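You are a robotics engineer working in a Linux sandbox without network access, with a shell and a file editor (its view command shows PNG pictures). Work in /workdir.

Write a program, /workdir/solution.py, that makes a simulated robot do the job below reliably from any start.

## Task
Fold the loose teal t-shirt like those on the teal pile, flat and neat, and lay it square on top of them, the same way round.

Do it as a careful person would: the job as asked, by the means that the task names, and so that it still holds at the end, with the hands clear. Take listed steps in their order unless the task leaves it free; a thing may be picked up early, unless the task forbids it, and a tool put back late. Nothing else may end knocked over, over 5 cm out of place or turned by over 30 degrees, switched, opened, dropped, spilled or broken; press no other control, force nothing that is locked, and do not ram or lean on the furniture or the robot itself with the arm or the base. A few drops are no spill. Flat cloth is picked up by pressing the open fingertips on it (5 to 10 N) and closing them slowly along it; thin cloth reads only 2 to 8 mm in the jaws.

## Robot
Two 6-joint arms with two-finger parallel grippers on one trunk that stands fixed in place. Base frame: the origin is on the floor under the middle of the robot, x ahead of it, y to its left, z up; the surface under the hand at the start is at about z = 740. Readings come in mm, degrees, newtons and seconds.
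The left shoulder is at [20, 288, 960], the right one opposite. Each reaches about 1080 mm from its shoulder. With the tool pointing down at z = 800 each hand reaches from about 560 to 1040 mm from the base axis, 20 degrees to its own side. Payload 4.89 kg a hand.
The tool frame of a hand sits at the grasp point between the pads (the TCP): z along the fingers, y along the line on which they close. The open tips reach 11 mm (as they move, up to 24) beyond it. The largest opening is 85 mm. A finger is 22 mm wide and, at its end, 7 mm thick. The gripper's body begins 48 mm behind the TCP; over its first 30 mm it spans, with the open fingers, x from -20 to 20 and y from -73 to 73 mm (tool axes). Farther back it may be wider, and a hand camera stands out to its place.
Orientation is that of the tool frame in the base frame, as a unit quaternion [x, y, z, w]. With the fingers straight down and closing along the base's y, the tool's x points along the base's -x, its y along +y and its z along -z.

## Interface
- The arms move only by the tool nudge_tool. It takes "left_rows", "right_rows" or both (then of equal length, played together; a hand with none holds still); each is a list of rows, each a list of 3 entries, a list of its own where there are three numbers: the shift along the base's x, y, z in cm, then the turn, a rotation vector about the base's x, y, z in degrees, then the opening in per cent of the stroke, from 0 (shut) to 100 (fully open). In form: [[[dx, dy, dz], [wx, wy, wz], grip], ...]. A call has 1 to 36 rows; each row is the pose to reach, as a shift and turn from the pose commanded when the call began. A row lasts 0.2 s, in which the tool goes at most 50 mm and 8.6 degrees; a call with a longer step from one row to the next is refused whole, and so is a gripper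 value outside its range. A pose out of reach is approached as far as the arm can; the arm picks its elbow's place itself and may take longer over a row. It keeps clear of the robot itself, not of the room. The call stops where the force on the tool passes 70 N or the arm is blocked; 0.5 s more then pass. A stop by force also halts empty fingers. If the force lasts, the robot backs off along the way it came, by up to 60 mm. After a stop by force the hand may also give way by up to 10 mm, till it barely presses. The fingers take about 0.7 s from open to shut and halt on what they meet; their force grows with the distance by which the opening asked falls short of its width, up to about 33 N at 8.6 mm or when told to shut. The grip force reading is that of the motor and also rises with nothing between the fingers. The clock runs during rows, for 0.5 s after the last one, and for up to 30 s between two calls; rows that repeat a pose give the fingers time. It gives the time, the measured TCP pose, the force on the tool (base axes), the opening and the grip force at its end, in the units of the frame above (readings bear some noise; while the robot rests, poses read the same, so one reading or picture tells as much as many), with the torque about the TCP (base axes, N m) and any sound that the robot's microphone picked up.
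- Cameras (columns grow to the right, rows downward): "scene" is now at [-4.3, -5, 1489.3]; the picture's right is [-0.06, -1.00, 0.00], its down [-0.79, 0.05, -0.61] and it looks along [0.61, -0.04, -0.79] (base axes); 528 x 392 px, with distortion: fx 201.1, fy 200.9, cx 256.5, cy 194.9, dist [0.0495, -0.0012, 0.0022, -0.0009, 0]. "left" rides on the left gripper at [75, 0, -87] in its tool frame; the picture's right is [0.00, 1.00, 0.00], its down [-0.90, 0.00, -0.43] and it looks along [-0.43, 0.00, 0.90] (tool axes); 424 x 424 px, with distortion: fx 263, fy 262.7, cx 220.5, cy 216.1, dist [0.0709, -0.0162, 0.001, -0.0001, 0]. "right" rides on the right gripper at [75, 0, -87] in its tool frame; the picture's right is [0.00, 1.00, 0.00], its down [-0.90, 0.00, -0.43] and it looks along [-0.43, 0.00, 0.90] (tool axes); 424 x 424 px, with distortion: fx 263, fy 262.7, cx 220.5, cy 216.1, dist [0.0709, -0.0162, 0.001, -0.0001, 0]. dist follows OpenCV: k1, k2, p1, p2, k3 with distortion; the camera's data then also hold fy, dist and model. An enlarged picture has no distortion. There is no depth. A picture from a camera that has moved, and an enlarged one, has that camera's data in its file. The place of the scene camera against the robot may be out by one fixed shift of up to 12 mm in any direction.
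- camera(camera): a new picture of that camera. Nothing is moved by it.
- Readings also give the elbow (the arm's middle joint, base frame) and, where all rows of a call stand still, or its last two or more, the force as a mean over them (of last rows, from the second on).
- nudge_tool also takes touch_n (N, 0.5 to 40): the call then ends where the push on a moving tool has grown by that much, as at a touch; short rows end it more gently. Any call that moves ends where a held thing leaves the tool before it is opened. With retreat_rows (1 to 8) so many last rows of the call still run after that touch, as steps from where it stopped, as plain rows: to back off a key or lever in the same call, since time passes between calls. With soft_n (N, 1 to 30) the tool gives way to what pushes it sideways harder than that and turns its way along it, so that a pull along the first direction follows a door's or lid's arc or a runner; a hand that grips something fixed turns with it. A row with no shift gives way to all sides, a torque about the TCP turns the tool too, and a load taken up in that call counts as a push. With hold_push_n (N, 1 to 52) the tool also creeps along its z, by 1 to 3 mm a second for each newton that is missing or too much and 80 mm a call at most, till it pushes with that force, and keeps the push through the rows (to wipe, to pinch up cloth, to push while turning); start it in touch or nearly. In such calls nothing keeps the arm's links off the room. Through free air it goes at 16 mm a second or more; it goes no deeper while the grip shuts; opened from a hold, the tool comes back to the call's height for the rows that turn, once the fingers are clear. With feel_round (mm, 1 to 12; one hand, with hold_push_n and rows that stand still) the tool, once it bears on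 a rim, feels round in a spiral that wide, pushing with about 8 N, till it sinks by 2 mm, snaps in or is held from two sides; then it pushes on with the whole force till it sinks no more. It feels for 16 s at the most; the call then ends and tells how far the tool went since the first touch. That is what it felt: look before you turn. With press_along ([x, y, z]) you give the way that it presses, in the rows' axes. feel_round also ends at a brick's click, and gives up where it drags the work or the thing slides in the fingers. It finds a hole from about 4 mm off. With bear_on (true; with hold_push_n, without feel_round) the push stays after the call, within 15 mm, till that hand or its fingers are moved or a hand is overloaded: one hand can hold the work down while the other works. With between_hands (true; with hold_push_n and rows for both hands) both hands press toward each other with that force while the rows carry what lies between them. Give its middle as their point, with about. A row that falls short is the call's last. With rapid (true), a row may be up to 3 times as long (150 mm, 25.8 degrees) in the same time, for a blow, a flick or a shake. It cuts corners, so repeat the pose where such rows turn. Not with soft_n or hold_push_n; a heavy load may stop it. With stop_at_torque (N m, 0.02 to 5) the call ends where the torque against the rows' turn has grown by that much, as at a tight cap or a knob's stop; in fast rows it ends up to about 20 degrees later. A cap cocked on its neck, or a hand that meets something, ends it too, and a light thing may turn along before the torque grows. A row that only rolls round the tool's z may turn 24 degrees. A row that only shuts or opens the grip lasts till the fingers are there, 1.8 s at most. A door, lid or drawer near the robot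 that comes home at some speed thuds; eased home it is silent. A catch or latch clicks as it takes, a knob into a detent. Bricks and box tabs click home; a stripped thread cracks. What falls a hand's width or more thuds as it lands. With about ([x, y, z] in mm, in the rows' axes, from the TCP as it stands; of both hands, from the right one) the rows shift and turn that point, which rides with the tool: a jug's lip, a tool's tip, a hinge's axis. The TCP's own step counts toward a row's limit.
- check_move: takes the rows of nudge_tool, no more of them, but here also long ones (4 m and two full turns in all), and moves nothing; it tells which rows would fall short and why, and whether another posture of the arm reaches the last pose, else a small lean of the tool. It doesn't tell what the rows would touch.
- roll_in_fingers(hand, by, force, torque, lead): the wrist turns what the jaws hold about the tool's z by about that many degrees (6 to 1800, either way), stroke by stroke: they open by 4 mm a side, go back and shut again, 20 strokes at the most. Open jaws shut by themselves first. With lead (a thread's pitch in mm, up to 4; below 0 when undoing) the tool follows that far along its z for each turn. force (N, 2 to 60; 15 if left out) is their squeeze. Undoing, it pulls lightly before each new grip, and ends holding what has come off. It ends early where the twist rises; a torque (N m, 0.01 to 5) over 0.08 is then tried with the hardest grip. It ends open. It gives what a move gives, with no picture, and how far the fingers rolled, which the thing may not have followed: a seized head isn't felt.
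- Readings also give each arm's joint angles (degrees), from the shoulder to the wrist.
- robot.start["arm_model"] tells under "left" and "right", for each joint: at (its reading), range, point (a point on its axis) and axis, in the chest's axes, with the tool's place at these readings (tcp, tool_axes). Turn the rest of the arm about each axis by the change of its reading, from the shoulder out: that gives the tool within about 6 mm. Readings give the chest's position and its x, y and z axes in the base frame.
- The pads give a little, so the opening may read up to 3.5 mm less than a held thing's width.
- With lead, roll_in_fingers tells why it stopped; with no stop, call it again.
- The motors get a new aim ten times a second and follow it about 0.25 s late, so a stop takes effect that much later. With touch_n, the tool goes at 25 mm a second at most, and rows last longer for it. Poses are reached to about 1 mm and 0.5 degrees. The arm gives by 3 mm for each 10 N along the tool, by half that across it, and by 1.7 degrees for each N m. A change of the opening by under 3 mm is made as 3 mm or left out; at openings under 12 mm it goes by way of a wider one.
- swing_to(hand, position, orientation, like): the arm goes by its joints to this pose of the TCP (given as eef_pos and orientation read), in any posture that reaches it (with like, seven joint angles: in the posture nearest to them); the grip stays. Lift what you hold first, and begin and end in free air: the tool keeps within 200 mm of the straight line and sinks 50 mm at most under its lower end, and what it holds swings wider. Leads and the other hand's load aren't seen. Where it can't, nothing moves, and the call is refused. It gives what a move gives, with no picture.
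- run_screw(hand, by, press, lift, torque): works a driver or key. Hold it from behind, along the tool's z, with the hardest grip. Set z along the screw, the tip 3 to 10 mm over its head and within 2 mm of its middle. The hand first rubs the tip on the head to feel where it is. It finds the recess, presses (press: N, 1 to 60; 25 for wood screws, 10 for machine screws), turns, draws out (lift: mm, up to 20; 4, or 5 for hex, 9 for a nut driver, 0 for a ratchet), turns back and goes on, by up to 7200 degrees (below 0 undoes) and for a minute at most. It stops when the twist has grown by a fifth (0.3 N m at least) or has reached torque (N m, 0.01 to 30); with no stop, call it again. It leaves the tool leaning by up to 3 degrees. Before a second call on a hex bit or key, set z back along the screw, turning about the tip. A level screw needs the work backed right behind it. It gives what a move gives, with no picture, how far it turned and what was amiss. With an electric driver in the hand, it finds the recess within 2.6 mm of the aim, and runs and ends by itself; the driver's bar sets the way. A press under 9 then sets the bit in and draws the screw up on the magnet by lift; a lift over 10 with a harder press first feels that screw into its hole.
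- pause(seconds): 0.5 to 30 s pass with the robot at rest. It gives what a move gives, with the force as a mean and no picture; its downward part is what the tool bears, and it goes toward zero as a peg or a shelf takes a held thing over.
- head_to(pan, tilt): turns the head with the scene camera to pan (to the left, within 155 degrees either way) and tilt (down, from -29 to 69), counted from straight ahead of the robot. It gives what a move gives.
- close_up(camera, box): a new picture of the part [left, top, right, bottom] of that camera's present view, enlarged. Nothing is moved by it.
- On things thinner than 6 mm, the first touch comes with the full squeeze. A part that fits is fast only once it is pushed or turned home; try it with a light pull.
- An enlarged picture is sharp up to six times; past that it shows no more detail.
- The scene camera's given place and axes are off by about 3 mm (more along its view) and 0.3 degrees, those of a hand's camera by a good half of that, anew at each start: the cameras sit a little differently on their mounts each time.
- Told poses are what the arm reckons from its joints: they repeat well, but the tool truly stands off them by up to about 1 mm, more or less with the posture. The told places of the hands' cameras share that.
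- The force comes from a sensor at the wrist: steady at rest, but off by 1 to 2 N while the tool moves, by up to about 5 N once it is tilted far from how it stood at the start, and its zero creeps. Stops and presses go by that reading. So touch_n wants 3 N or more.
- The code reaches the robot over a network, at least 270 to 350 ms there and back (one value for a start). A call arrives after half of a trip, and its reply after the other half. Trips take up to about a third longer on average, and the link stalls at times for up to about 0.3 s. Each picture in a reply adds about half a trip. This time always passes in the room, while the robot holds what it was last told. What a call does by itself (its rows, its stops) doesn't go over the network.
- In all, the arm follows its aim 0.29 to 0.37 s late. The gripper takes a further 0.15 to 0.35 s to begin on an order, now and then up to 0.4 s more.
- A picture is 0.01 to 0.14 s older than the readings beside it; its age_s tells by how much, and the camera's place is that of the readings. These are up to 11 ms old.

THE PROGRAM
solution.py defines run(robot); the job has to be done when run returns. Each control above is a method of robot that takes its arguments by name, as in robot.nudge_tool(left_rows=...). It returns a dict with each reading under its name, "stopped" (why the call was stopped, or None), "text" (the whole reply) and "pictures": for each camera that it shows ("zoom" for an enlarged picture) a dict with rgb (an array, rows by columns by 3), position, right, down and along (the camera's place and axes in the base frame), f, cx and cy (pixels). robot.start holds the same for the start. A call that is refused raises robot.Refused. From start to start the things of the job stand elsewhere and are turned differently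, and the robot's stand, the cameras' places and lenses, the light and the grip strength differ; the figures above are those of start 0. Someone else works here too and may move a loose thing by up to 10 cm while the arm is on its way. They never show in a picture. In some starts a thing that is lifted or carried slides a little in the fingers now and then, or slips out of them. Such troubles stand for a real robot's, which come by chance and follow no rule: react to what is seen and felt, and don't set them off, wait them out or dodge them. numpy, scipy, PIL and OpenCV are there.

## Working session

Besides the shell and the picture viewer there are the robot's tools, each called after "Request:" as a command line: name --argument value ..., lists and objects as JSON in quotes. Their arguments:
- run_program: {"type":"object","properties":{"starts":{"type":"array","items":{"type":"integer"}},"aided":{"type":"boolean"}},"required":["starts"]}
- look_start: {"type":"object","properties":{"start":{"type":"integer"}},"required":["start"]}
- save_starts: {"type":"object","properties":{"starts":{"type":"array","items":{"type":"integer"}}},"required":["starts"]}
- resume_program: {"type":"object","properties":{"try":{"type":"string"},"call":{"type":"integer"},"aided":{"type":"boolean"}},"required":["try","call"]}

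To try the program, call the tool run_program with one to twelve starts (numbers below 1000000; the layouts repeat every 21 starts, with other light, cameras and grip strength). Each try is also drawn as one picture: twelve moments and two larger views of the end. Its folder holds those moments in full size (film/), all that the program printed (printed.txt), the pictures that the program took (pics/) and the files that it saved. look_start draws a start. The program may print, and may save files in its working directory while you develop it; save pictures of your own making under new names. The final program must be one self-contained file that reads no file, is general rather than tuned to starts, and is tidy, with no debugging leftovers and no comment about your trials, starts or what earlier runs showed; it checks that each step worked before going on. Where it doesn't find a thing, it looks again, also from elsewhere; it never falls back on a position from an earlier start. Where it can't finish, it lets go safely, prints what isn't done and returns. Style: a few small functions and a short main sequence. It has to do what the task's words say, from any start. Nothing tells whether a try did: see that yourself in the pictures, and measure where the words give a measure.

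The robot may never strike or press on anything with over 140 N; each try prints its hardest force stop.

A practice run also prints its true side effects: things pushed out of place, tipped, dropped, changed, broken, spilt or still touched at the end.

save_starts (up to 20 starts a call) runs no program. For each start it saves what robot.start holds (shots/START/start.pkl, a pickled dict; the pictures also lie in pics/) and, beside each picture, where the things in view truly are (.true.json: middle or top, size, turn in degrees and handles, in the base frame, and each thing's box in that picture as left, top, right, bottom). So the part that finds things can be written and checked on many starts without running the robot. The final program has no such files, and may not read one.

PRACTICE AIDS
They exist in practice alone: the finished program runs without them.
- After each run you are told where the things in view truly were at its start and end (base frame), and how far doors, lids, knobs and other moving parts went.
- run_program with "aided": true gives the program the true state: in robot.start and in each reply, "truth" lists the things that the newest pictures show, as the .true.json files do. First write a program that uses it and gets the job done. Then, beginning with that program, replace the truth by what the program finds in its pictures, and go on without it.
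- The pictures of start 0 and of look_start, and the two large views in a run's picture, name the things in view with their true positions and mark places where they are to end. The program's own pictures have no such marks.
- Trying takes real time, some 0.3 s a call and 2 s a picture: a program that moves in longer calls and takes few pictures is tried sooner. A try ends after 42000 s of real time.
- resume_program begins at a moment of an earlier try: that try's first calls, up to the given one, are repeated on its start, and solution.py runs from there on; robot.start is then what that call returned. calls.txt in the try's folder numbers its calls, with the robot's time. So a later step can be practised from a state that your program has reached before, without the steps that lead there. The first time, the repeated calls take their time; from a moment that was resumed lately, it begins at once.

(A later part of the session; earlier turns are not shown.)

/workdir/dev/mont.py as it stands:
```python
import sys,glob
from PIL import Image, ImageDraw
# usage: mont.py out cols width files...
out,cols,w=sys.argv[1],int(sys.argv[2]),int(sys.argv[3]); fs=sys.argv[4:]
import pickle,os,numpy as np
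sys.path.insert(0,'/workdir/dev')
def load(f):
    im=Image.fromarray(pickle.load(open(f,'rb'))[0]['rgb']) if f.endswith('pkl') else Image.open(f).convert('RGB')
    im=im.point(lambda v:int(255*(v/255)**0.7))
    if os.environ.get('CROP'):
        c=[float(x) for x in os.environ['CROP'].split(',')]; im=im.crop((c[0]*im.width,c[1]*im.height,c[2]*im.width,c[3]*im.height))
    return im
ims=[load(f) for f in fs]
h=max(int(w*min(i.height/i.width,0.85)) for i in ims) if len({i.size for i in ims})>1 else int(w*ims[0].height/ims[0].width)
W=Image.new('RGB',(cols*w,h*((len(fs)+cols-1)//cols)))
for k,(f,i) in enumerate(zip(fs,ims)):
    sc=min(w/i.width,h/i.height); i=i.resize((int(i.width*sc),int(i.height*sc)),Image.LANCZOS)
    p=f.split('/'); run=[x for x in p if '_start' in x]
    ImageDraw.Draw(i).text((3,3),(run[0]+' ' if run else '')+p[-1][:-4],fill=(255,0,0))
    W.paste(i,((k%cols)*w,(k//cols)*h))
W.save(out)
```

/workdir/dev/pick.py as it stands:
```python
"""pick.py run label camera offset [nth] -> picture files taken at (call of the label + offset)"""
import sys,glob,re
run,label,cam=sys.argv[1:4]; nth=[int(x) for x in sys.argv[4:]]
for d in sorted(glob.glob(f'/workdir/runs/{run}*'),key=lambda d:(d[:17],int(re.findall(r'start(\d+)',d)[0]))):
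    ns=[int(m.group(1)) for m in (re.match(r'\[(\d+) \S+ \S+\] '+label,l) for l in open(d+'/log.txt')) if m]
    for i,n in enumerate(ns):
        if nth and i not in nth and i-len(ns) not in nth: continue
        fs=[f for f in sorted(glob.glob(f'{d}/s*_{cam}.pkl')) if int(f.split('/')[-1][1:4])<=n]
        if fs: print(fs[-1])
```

View /tmp/a.png

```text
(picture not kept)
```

```bash
cd /workdir/dev; for n in 273 275 277 279; do echo "== $n"; grep -v '\]   \. ' ../runs/014_start$n/log.txt | grep -v '     T ' | grep '^\[' | grep -vE '\] (pile|took|table|hanging|flap|over|down|hem )' | sed -E 's/^\[([0-9]+) ([0-9]+s) [0-9]+\]/\1 \2/' | tail -n +6 | cut -c1-200; done
```

```text
== 273
19 40s TROUBLE drill
26 55s survey 565.69
29 60s tip [535.6 134.8] [537.2 137.5]
36 79s lowest [579.8 -55.2 996.4] [570.4 -45.  996.6]
39 85s span 725.39
42 92s diagonal [  0  40  80 120 170 215 265 310 365 330 295 255 215 195 170 165 175 190 200  80] 1551.75 {'left': 107.5, 'right': 189.0625} 283.77
46 104s cuff [-163.3 -311.3] Frame([ 470. -211.],122.8)
54 131s spread Frame([ 704. -366.],94.8) 48.81
59 152s laid Frame([ 446. -308.],88.0) 538.15
63 158s both sides Frame([ 526. -309.],94.4) 821.25
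63 158s one side Frame([ 528. -306.],94.1) 54.88
68 180s laid Frame([ 446. -308.],88.0) 628.72
72 186s both sides Frame([ 483. -308.],90.2) 423.75
72 186s one side Frame([ 385. -303.],82.7) 164.75
72 186s TROUBLE the shirt would not lie flat
78 194s survey 2236.31
81 200s tip [ 337.5 -260.6] [ 337.2 -264.2]
88 221s lowest [ 700.4   -4.8 1065.7] [ 705.4   -9.9 1065.6]
91 226s span 663.73
94 234s diagonal [  0  10  40  95 130 160 185 210 230 245 210 245 290 335 315 260 190 130  60] 1365.25 {'left': 75.9375, 'right': 185.3125} 239.40
102 252s lowest [ 609.4   -0.3 1046. ] [ 599.8    0.2 1056.8]
105 260s span 666.80
108 268s diagonal [  0 100  95  95 100 140 175 200 225 225 255 290 280 235 190 145 105  65  30] 1205.25 {'left': 94.375, 'right': 106.875} 242.60
116 285s lowest [ 580.   -25.  1046.4] [ 580.   -25.1 1045.8]
119 294s span 678.67
122 301s diagonal [  0 105 105 145 180 210 235 260 275 285 290 290 200 205 190 155 115  75  25] 1373.50 {'left': 131.875, 'right': 106.875} 262.16
126 313s cuff [-152.6  338.5] Frame([457. 324.],-118.8)
132 336s END Traceback (most recent call last):
== 275
19 38s TROUBLE drill
26 53s survey 522.06
29 58s tip [551.3 337.3] [549.1 343.8]
32 69s TROUBLE the shirt could not be spread out
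38 77s survey 518.44
41 83s tip [475.9 361.2] [484.6 308.8]
51 106s lowest [ 614.3    8.8 1335.9] [ 614.2    8.8 1335.8]
54 112s span 387.96
62 130s lowest [ 635.8   50.1 1085.7] [ 635.5   49.9 1085.8]
65 136s span 639.90
68 143s diagonal [  0  15  55 100 145 190 245 250 300 350 330 310 290 260 230 195 135  75   0] 1427.00 {'left': 85.625, 'right': 157.1875} 302.65
72 156s cuff [-106.  -340.7] Frame([ 495. -182.],118.3)
80 181s spread Frame([ 729. -123.],95.7) 33.81
85 201s laid Frame([446. -88.],88.0) 619.57
89 207s both sides Frame([466. -94.],88.2) 536.12
89 207s one side Frame([449. -99.],90.0) 32.62
89 207s near edge [16. 22. 31. 31. 30. 31. 28. 25.] 136.22 1.26
97 226s both sides Frame([456. -88.],88.6) 0.00
97 226s strip [[-122.0, -127.0, -129.0, -127.0, -129.0, -132.0, -132.0], [116.0, 111.0, 111.0, 116.0, 116.0, 118.0, 131.0]]
97 226s half Frame([467. 333.],268.6) 369.89 152.91
106 255s packet Frame([455. 169.],444.9) 0.12
106 255s extent [[-0.0, 1.0, -1.0], [353.0, 348.0, 366.0]] [[-143.0, -129.0, -125.0], [118.0, 125.0, 139.0]]
108 265s print [12.1 20.6] -2.37
108 265s swing 9.89 {'left': 24.50137824565314, 'right': -0.6181213497876511}
116 287s stacked [(array([21.9, 11.7]), 1.5983623226623536)] [-182.8 -142.5] [181.8 141.7]
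116 287s END ok
== 277
19 37s TROUBLE drill
26 55s survey 627.56
29 60s tip [531.7  28.8] [529.4  31.2]
36 80s lowest [641.2  59.1 990.4] [640.9  59.6 986.4]
39 88s span 737.27
42 96s diagonal [  0  20  30 135 230 250 285 340 360 380 400 405 415 430 440 335 180 140 100  55  20] 1973.75 {'left': 102.1875, 'right': 101.25} 395.55
50 112s lowest [ 664.7   94.8 1051.8] [ 664.2   94.4 1051.5]
53 117s span 681.38
56 124s diagonal [  0  80 205 265 280 315 355 375 390 405 410 420 430 430 215 170 125  85  50   0] 2036.00 {'left': 243.75, 'right': 105.3125} 407.12
60 136s cuff [-45.8 252.3] Frame([649. 308.],-133.8)
68 162s spread Frame([724. 505.],-95.6) 6.88
73 182s laid Frame([446. 465.],-88.0) 618.43
77 188s both sides Frame([457. 465.],-86.8) 599.38
77 188s one side Frame([465. 478.],-91.0) 13.69
82 210s laid Frame([446. 465.],-88.0) 623.13
86 216s both sides Frame([447. 477.],-87.3) 785.44
86 216s one side Frame([444. 472.],-87.9) 96.25
86 216s TROUBLE the shirt would not lie flat
92 226s survey 2588.62
95 232s tip [ 343.2 -231.4] [ 343.8 -232.5]
102 249s lowest [ 646.2  -12.  1046. ] [ 589.3   -7.8 1046.2]
107 255s lowest [ 569.6    5.2 1045.5] [ 565.6    0.6 1045.8]
110 263s span 678.31
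113 271s diagonal [  0  10  15  70 125 230 345 335 315 290 275 255 230 210 230 250 265 220 125   0] 1514.75 {'left': 52.1875, 'right': 243.75} 280.39
117 282s cuff [-112.9 -259.3] Frame([ 613. -153.],143.5)
123 293s cuff [-115.4 -254.3] Frame([ 639. -149.],149.1)
129 304s cuff [-112.9 -259.3] Frame([ 639. -148.],148.7)
133 313s TROUBLE the shoulder could not be taken
140 328s survey 898.56
143 334s tip [333.8 -17.5] [ 273.4 -122.2]
144 336s END Traceback (most recent call last):
== 279
23 46s cuff [ -37.8 -262.9] Frame([ 655. -223.],133.5)
31 71s spread Frame([ 742. -318.],97.0) 0.00
36 91s laid Frame([ 446. -279.],88.0) 620.65
38 94s TROUBLE drill
44 104s survey 2439.12
47 109s tip [328.8 412.9] [328.8 417.5]
54 130s lowest [ 665.3  -70.3 1051.2] [ 664.9  -55.4 1055.9]
57 138s span 670.92
60 145s diagonal [  0  20  50  85 135 175 220 225 190 250 295 330 300 270 230 180 125  85  85] 1309.50 {'left': 76.25, 'right': 141.5625} 262.45
68 163s lowest [ 640.4  119.  1066. ] [ 640.2  118.9 1065.6]
71 171s span 669.11
74 179s diagonal [  0  35  65 105 140 185 225 270 260 235 265 245 220 195 165 125  85  90  90] 1222.00 {'left': 90.3125, 'right': 93.4375} 247.90
82 196s lowest [ 670.2  -65.3 1046.1] [ 673.8  -68.3 1046. ]
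85 200s span 685.25
88 208s diagonal [  0  30  55  95 140 325 405 400 395 390 380 365 350 335 310 275 255 165 105  25] 1915.00 {'left': 81.5625, 'right': 185.9375} 375.67
92 220s cuff [ -91.8 -224.9] Frame([ 635. -190.],138.7)
100 245s spread Frame([ 734. -297.],95.1) 926.44
105 256s lowest [ 645.4  -15.3 1016.7] [ 649.6  -20.2 1020.6]
108 264s span 705.14
115 279s lowest [640.6  14.5 995.6] [640.4  14.3 995.6]
118 287s span 728.74
121 293s diagonal [  0   0  65 150 225 305 355 320 270 305 325 300 280 260 235 205 170  75  40  25] 1516.75 {'left': 123.125, 'right': 134.6875} 299.31
129 310s lowest [ 704.2  -49.4 1001.4] [ 698.2  -54.1 1001.2]
132 315s span 729.75
135 323s diagonal [  0   5  40  75 115 160 205 420 405 390 385 375 360 345 335 295 260 240 180  90   0] 1918.00 {'left': 64.375, 'right': 210.625} 382.13
138 336s END Traceback (most recent call last):
```

```bash
cd /workdir/dev; for d in ../runs/01[34]_start*; do echo ${d##*start} $(grep -E '\] (print|swing)' $d/log.txt | sed -E 's/^\[[^]]*\] //' | cut -c1-60) ; done; cat hang.py; R=../runs/014_start; python mont.py /tmp/b.png 4 480 ${R}273/v046* ${R}273/v054* ${R}273/v063_one* ${R}273/v072_one* ${R}277/v060* ${R}277/v068* ${R}277/v077_one* ${R}277/v086_one* ${R}275/v072* ${R}275/v080* ${R}275/v089_one* ${R}277/v117* ${R}279/v092* ${R}279/v100* ${R}273/v126* ${R}275/v029*; ls ${R}292 | grep one_side;  ls ${R}291 | grep one_side
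```

```text
252 print [10.9 6.8] -1.41 swing 10.02 {'left': 42.25482265247488, 'right': -0.10340340
253 print [3.1 0.6] 2.95 swing 22.23 {'left': 36.42856594129863, 'right': -0.27434134
255 print [ 1.4 -11.1] -5.07 swing 3.74 {'left': 30.5711663711567, 'right': -0.1576141425
257 print [ 9.1 -2.3] 0.88 swing 18.28 {'left': 36.30600887282599, 'right': 0.082391292
260 print [9.2 8.8] 3.21 swing 29.20 {'left': 36.15382500456959, 'right': -0.11511806
263 print [2. 6.9] -2.89 swing 22.91 {'left': 36.11012363090727, 'right': -0.29678203
264 print [-3.1 3.4] -1.83 swing 26.35 {'left': 42.3863006751607, 'right': -0.376213513
266
267 print [15. 12.9] 4.18 swing 6.46 {'left': 40.625526327738655, 'right': -0.02520415
268
269 print [15.5 -4.6] -13.75 swing 51.75 {'left': 0.40805261261976433, 'right': 23.816467
272 print [14.8 13.5] 2.25 swing 10.79 {'left': 30.278258061153377, 'right': -0.4767624
273
274 print [ -1.4 -13.4] 5.86 swing 22.58 {'left': 29.89729649431707, 'right': -0.33015062
275 print [12.1 20.6] -2.37 swing 9.89 {'left': 24.50137824565314, 'right': -0.618121349
277
279
287 print [19.1 10.7] -9.22 swing 21.29 {'left': 36.33615261258719, 'right': -0.54403878
288 print [9.8 2.2] -3.25 swing 19.88 {'left': 36.17385146132215, 'right': 0.063781662
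289 print [10.9 -0.8] -0.88 swing 29.02 {'left': 36.038955876507444, 'right': -0.0227819
290 print [23.4 -1.2] -10.60 swing 51.77 {'left': 0.21226196124489702, 'right': 23.607915
291 print [1.3 6.5] 1.37 swing 0.62 {'left': 30.74335585077744, 'right': -0.236911226
292 print [0. 0.] 0.00 swing 25.01 {'left': 30.40938062174604, 'right': -0.46521015
293 print [19.2 -7.2] -3.98 swing 0.98 {'left': 30.34900375500605, 'right': -0.383773175
"""hanging packet seen by the scene camera, rectified on the upright plane through the grips"""
import sys,pickle,subprocess,numpy as np,cv2
from core import *
ims=[]
for f in subprocess.check_output(['python','pick.py',sys.argv[1],'over','scene','0'],text=True).split():
    pic,poses,tab,truth=pickle.load(open(f,'rb'))
    l,r=grip_point(poses['left']),grip_point(poses['right']); m=(l+r)/2; u=np.r_[unit(bearing(r-l)),0]
    P=m+np.arange(-190,190)[None,:,None]*u-np.arange(-60,430)[:,None,None]*[0,0,1]
    im=cv2.remap(pic['rgb'],*project(pic,P),cv2.INTER_CUBIC); im=np.uint8(np.clip(im*1.5,0,255))[...,::-1].copy()
    for x in (-135,0,135): cv2.line(im,(190+x,0),(190+x,490),(0,255,255),1)
    t=[t for t in truth if 'loose' in t['name']]
    if t:
        n=np.cross(u,[0,0,1]); C=np.array(t[0]['corners'])-m; O=np.array(t[0]['own_corners']+[t[0]['neck']])-m
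        print(f.split('/')[3][-3:],[np.array([-c@u,c[2],-c@n]).round().astype(int).tolist() for c in C],'own',[np.array([-c@u,c[2],-c@n]).round().astype(int).tolist() for c in O])
    cv2.putText(im,f.split('/')[3][-3:],(3,15),0,.5,(0,0,255)); ims.append(im)
while len(ims)%4: ims.append(ims[0]*0)
cv2.imwrite('/tmp/a.png',np.vstack([np.hstack(ims[i:i+4]) for i in range(0,len(ims),4)]))
v040_one_side.png
v049_one_side.png
v058_one_side.png
v040_one_side.png
v049_one_side.png
v058_one_side.png
```

View /tmp/b.png

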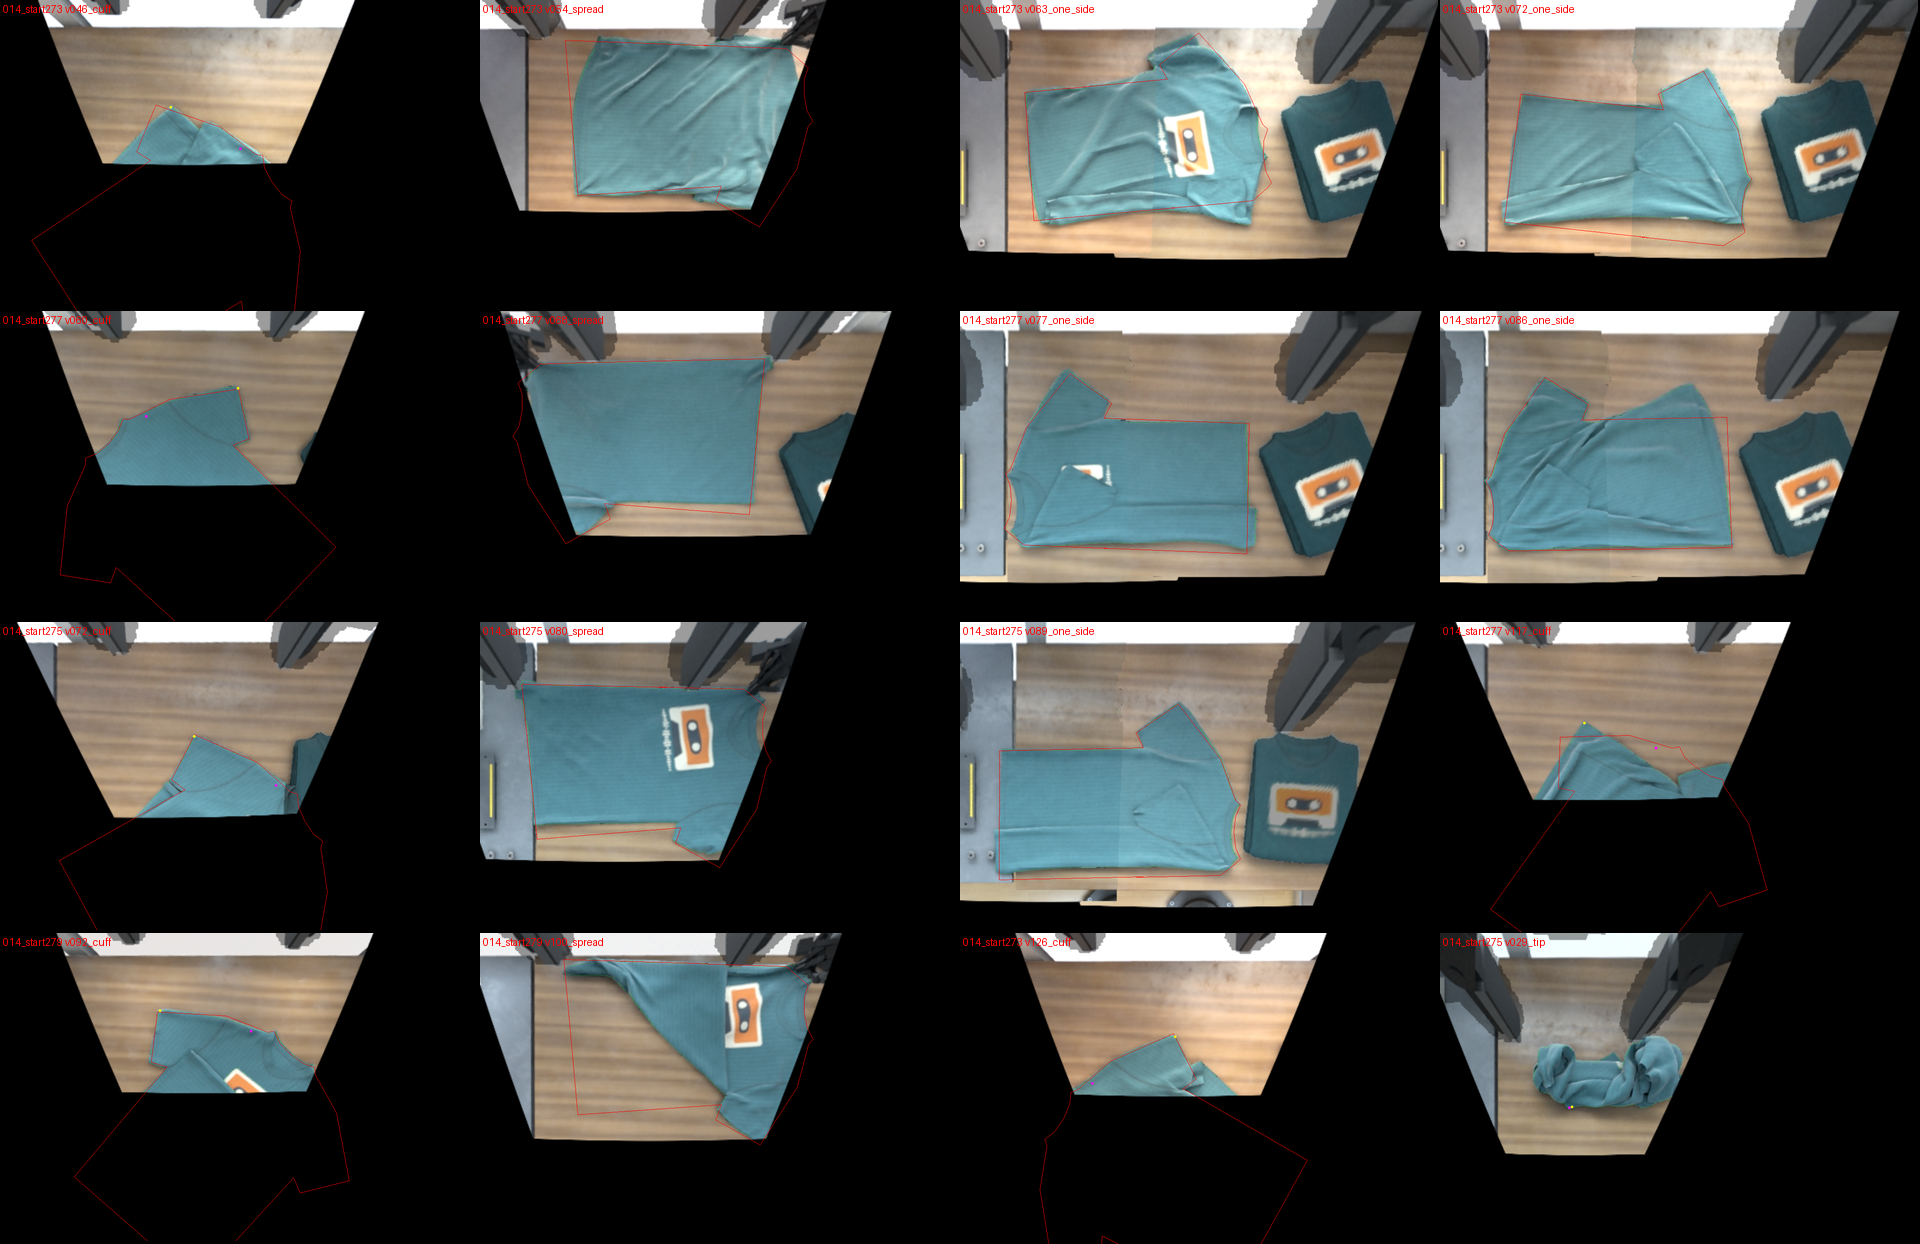

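```bash
cd /workdir/dev; cat > t14.py <<'E'
import glob,re
for d in sorted(glob.glob('../runs/01[2-4]_start*')):
    L=[l for l in open(d+'/log.txt') if '     T ' not in l]
    for i,l in enumerate(L):
        if '] laid' in l:
            P=[x for x in L[max(0,i-6):i] if ']   . ' in x][-3:]
            ang=float(re.search(r'\],(\S+)\)',l)[1]); k=0 if ang>0 else 1
            w=[re.findall(r' w(\S+) F(\[.*?\])',x) for x in P]
            nxt=[x for x in L[i:i+8] if 'one side' in x]
            prev=[x for x in L[max(0,i-9):i] if '] hem' in x]
            print(d[-3:],'hem',[x[k][0] for x in w],'shoulder',[x[1-k][0] for x in w],'F',w[0][k][1],w[1][k][1],w[2][k][1],'amiss',nxt[0].split()[-1] if nxt else '-',prev[0].split('hem')[1][:17] if prev else 'relay')
E
python t14.py; sed -n '/\] tip/,/spread out/p' ../runs/014_start275/log.txt | grep -v '     T ' | sed -n '/^\[29/,/^\[32.*TROUBLE/p' | cut -c1-250
```

```text
231 hem ['3.1', '3.1', '2.7'] shoulder ['3.7', '3.7', '3.7'] F [0.3, 0.3, 6.3] [0.2, 0.0, -0.2] [0.3, 0.0, 1.8] amiss 0.00  [ 691.2 -125. ] 
233 hem ['4.0', '3.6', '4.0'] shoulder ['4.0', '4.0', '4.0'] F [-1.0, -0.3, 6.8] [0.0, -0.3, -1.7] [0.8, -0.1, 1.8] amiss 30.44  [ 691.7 -125. ] 
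234 hem ['4.8', '4.4', '4.4'] shoulder ['4.0', '4.0', '4.0'] F [-0.8, 0.1, 6.2] [-0.2, -0.8, -0.3] [0.3, -0.1, 0.8] amiss 0.00  [ 704.7 -125. ] 
235 hem ['3.8', '3.8', '3.8'] shoulder ['2.8', '2.8', '2.8'] F [-0.9, 0.4, 7.1] [-0.3, 0.3, 0.6] [-0.2, 0.0, 0.6] amiss 0.62  [ 689.5 -125. ] 
237 hem ['4.4', '4.4', '4.4'] shoulder ['4.0', '3.6', '3.6'] F [-1.6, -0.6, 6.6] [-2.3, -0.4, -4.4] [2.0, -0.3, 3.1] amiss 6.62  [ 689.4 -125. ] 
238 hem ['3.6', '3.6', '3.6'] shoulder ['3.6', '3.6', '3.6'] F [-1.3, 3.0, 7.0] [0.8, -1.2, -1.3] [0.2, 0.1, 1.1] amiss 42.69  [ 692.3 -125. ] 
240 hem ['3.8', '3.5', '3.5'] shoulder ['3.2', '3.2', '3.2'] F [0.2, -0.1, 8.1] [-2.2, 0.7, -0.6] [-0.8, 0.5, 0.4] amiss 40.31  [ 693. -125.] [a
241 hem ['4.5', '4.5', '4.5'] shoulder ['4.5', '4.5', '4.5'] F [-1.6, 0.3, 6.3] [0.1, -2.3, -1.6] [1.2, -1.9, 0.9] amiss 10.94  [ 692.1 -125. ] 
244 hem ['4.8', '4.4', '4.4'] shoulder ['4.4', '4.4', '4.4'] F [1.2, 0.7, 7.4] [-0.1, -0.6, -1.2] [1.7, 0.6, -0.6] amiss 5.94  [ 689.4 -125. ] 
248 hem ['3.6', '3.6', '3.6'] shoulder ['4.0', '4.0', '4.0'] F [0.0, 0.3, 7.8] [-0.1, -0.5, -1.8] [0.0, -0.1, 0.2] amiss 0.31  [ 693.6 -125. ] 
249 hem ['3.9', '3.9', '3.9'] shoulder ['3.1', '3.1', '3.1'] F [-1.5, -1.1, 7.1] [-0.2, 0.0, -1.7] [0.4, -0.3, 1.1] amiss 6.56  [ 690. -125.] [a
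252 hem ['4.0', '4.0', '4.0'] shoulder ['3.2', '3.2', '3.2'] F [-1.2, -0.6, 8.9] [0.2, 0.2, -0.5] [2.7, -0.2, 4.4] amiss 0.00  [ 687.1 -150. ] 
253 hem ['3.6', '3.6', '3.6'] shoulder ['3.3', '3.3', '3.3'] F [0.3, 0.2, 7.9] [1.9, 1.0, -1.7] [2.1, 1.1, 1.1] amiss 0.31  [ 688.9 -150. ] 
255 hem ['4.5', '3.5', '3.5'] shoulder ['3.5', '3.5', '3.5'] F [0.4, 0.5, 7.0] [0.6, 0.4, -0.3] [1.5, 0.3, 0.8] amiss 0.06  [ 696.6 -150. ] 
257 hem ['4.0', '4.0', '4.0'] shoulder ['4.0', '4.0', '4.0'] F [0.6, 0.2, 6.3] [1.7, -0.8, -0.5] [0.9, -1.0, 1.4] amiss 0.00  [ 691. -150.] [a
260 hem ['4.0', '4.0', '4.0'] shoulder ['3.6', '3.6', '3.6'] F [0.6, 0.0, 7.2] [-1.4, -1.3, -2.1] [-0.2, 0.0, -0.2] amiss 0.00  [ 687.7 -150. ] 
263 hem ['4.0', '4.0', '4.0'] shoulder ['4.0', '4.0', '4.0'] F [-0.6, -0.4, 6.2] [-0.6, -2.0, -2.2] [-0.6, -1.6, 0.9] amiss 0.00  [ 690.8 -150. ] 
264 hem ['4.0', '3.6', '3.6'] shoulder ['4.4', '4.0', '4.8'] F [-0.7, -0.4, 7.2] [-0.1, 0.1, 0.0] [0.4, -0.7, 0.8] amiss 0.62  [ 690.2 -150. ] 
266 hem ['4.8', '4.4', '4.8'] shoulder ['3.2', '3.2', '3.2'] F [-1.2, 0.9, 7.0] [-1.1, -1.3, -0.5] [-0.3, -0.3, 1.6] amiss 0.00  [ 689.3 -150. ] 
267 hem ['4.0', '4.0', '3.6'] shoulder ['4.0', '4.0', '4.0'] F [1.4, 0.8, 6.5] [-0.2, -0.9, -0.8] [0.6, 0.9, 1.0] amiss 27.69  [ 697.6 -150. ] 
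268 hem ['4.5', '3.3', '2.4'] shoulder ['3.3', '3.3', '3.3'] F [-1.5, 0.0, 5.9] [-0.4, -1.4, -0.7] [-0.1, -0.8, 0.1] amiss 95.06  [ 690.7 -150. ] 
268 hem ['3.3', '2.7', '2.7'] shoulder ['4.8', '2.7', '2.7'] F [-1.5, 0.3, 6.4] [-0.1, -1.5, -0.4] [0.7, -0.8, 0.3] amiss 404.69 relay
268 hem ['4.5', '3.9', '3.9'] shoulder ['3.3', '3.3', '3.3'] F [-2.0, -0.2, 6.3] [1.2, -2.8, -1.8] [0.4, -1.7, -0.8] amiss -  [705.9 150. ] [a
269 hem ['4.0', '3.6', '3.6'] shoulder ['3.6', '3.6', '3.6'] F [-2.8, -0.7, 7.4] [0.2, -2.0, 0.6] [1.0, -1.1, 1.8] amiss 0.00  [ 692.6 -150. ] 
272 hem ['4.0', '4.0', '4.0'] shoulder ['4.0', '4.0', '4.0'] F [0.4, -0.3, 7.9] [1.1, -1.5, -0.4] [0.6, 0.0, 0.9] amiss 0.00  [ 688.6 -150. ] 
273 hem ['3.6', '3.6', '3.6'] shoulder ['4.0', '3.6', '4.0'] F [-1.1, 0.8, 6.6] [0.1, -0.7, -0.6] [0.2, 0.3, 0.3] amiss 54.88  [ 626.9 -150. ] 
273 hem ['4.4', '4.0', '4.4'] shoulder ['2.8', '2.8', '2.8'] F [-0.6, -0.2, 7.0] [0.2, -0.8, -0.8] [0.9, 0.9, 2.0] amiss 164.75 relay
274 hem ['3.5', '3.5', '3.5'] shoulder ['3.8', '3.8', '4.5'] F [1.0, 0.5, 6.6] [-3.2, 1.6, -0.5] [-0.1, 1.4, 1.7] amiss 0.00  [ 697.4 -150. ] 
275 hem ['5.5', '4.9', '5.2'] shoulder ['3.5', '3.5', '3.5'] F [0.4, 0.6, 7.3] [-0.9, 0.5, -1.8] [0.7, 0.0, 1.3] amiss 32.62  [ 687.9 -150. ] 
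277 hem ['4.7', '4.4', '4.7'] shoulder ['4.4', '4.4', '4.4'] F [-0.8, -0.9, 6.9] [-0.4, 1.8, -2.3] [1.0, 0.9, -0.3] amiss 13.69  [687.1 150. ] [a
277 hem ['3.9', '2.3', '2.3'] shoulder ['3.9', '3.9', '3.6'] F [0.0, 0.0, 7.3] [-0.5, 1.9, -2.2] [0.6, 0.9, -0.3] amiss 96.25 relay
279 hem ['5.6', '3.2', '3.2'] shoulder ['3.6', '3.6', '3.6'] F [-0.1, -0.4, 5.6] [-0.9, -1.6, -1.0] [1.9, -0.4, 2.1] amiss -  [ 688.7 -150. ] 
287 hem ['5.5', '4.8', '4.8'] shoulder ['3.2', '2.9', '3.2'] F [-0.4, 0.7, 6.3] [0.6, -0.6, -0.3] [1.9, -0.4, 1.4] amiss 0.44  [ 692.9 -150. ] 
288 hem ['4.4', '4.0', '4.0'] shoulder ['5.2', '4.8', '4.8'] F [-1.4, 0.2, 8.1] [-0.2, -1.7, 0.3] [0.4, 0.0, 1.7] amiss 0.00  [ 696.6 -150. ] 
289 hem ['5.2', '4.5', '3.2'] shoulder ['4.0', '4.0', '4.0'] F [0.1, -0.1, 5.8] [0.3, -1.9, -1.2] [0.5, -0.7, 2.0] amiss 0.00  [ 692.3 -150. ] 
290 hem ['3.5', '3.2', '3.2'] shoulder ['4.1', '4.1', '4.1'] F [1.2, -0.3, 6.2] [1.7, -0.5, -1.9] [1.6, 0.5, 1.1] amiss 0.19  [ 688.1 -150. ] 
291 hem ['3.2', '3.2', '3.2'] shoulder ['4.1', '3.5', '4.1'] F [0.3, -0.5, 6.1] [-0.7, -1.0, -2.1] [1.5, 0.2, 1.4] amiss 0.00  [ 688.9 -150. ] 
291 hem ['4.1', '3.5', '3.5'] shoulder ['3.2', '3.2', '3.2'] F [-0.7, -0.8, 7.1] [-0.5, -1.6, -1.7] [1.3, -0.9, 0.9] amiss 3.06 relay
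291 hem ['4.1', '4.1', '4.1'] shoulder ['3.5', '3.2', '3.5'] F [1.2, -0.4, 7.0] [-0.8, -2.1, -1.9] [0.8, -0.7, 1.0] amiss 0.19 relay
292 hem ['3.6', '3.6', '3.6'] shoulder ['4.8', '4.4', '4.8'] F [-0.8, 0.0, 6.1] [-1.1, 0.4, -0.2] [0.9, -0.7, 0.4] amiss 0.00  [ 687.6 -150. ] 
292 hem ['4.0', '3.6', '3.6'] shoulder ['4.8', '4.4', '4.4'] F [0.3, -0.6, 7.0] [-0.8, -0.2, -0.3] [1.5, -0.4, 1.1] amiss 0.00 relay
292 hem ['4.8', '4.0', '2.8'] shoulder ['4.0', '4.0', '4.0'] F [1.2, -0.4, 6.5] [-0.9, -0.6, 0.0] [1.3, -0.8, 1.9] amiss 1.12 relay
293 hem ['4.4', '4.0', '4.0'] shoulder ['3.6', '3.6', '3.6'] F [-0.5, 0.3, 7.5] [-0.1, -1.8, -0.4] [0.7, -1.2, 0.4] amiss 0.00  [ 691.1 -150. ] 
[29 58s 1476] tip [551.3 337.3] [549.1 343.8]
[30 60s 1504]   . l[557, 344, 768, 1, 1, -11] w52.8 F[-1.1, 2.2, 12.2] r[440, -400, 1150, 0, 0, 0] w85.3 F[0.5, -0.7, 0.3]
[31 66s 1768]   . l[556, 343, 772, 1, 0, -11] w2.0 F[-0.2, 1.9, 6.8] r[440, -400, 1150, 0, 0, 0] w85.3 F[1.0, -0.1, 0.7]
[32 69s 1873]   . l[562, 297, 1094, 10, -5, -13] w0.0 F[-0.3, 0.3, -1.0] r[452, -372, 1130, 5, 8, 8] w85.3 F[-0.5, -0.4, 0.5] !! stopped in row 9 (left hand): the held thing left the tool; the commanded pose is now the measured one
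[32 69s 1873] TROUBLE the shirt could not be spread out
```

```bash
cd /workdir; ls; ls dev; wc -l dev/core.py
```

```text
dev
pics
runs
shots
solution.py
start0
__pycache__
core.py
core_v10.py
core_v11.py
core_v12.py
core_v13.py
core_v14.py
core_v5.py
core_v6.py
core_v8.py
core_v9.py
crop.py
devrun.py
e3.py
e4.py
e5.py
e6.py
e7.py
edit.py
exp1.py
geo.py
hang.py
lib.py
m.sh
meas.py
mock.py
mont.py
own.py
pick.py
segv.py
skew.py
stages.py
sv.py
t1.py
t10.py
t11.py
t12.py
t13.py
t14.py
t2.py
t3.py
t4.py
t5.py
t6.py
t7.py
t8.py
t9.py
topv.py
variants.py
1281 dev/core.py
```

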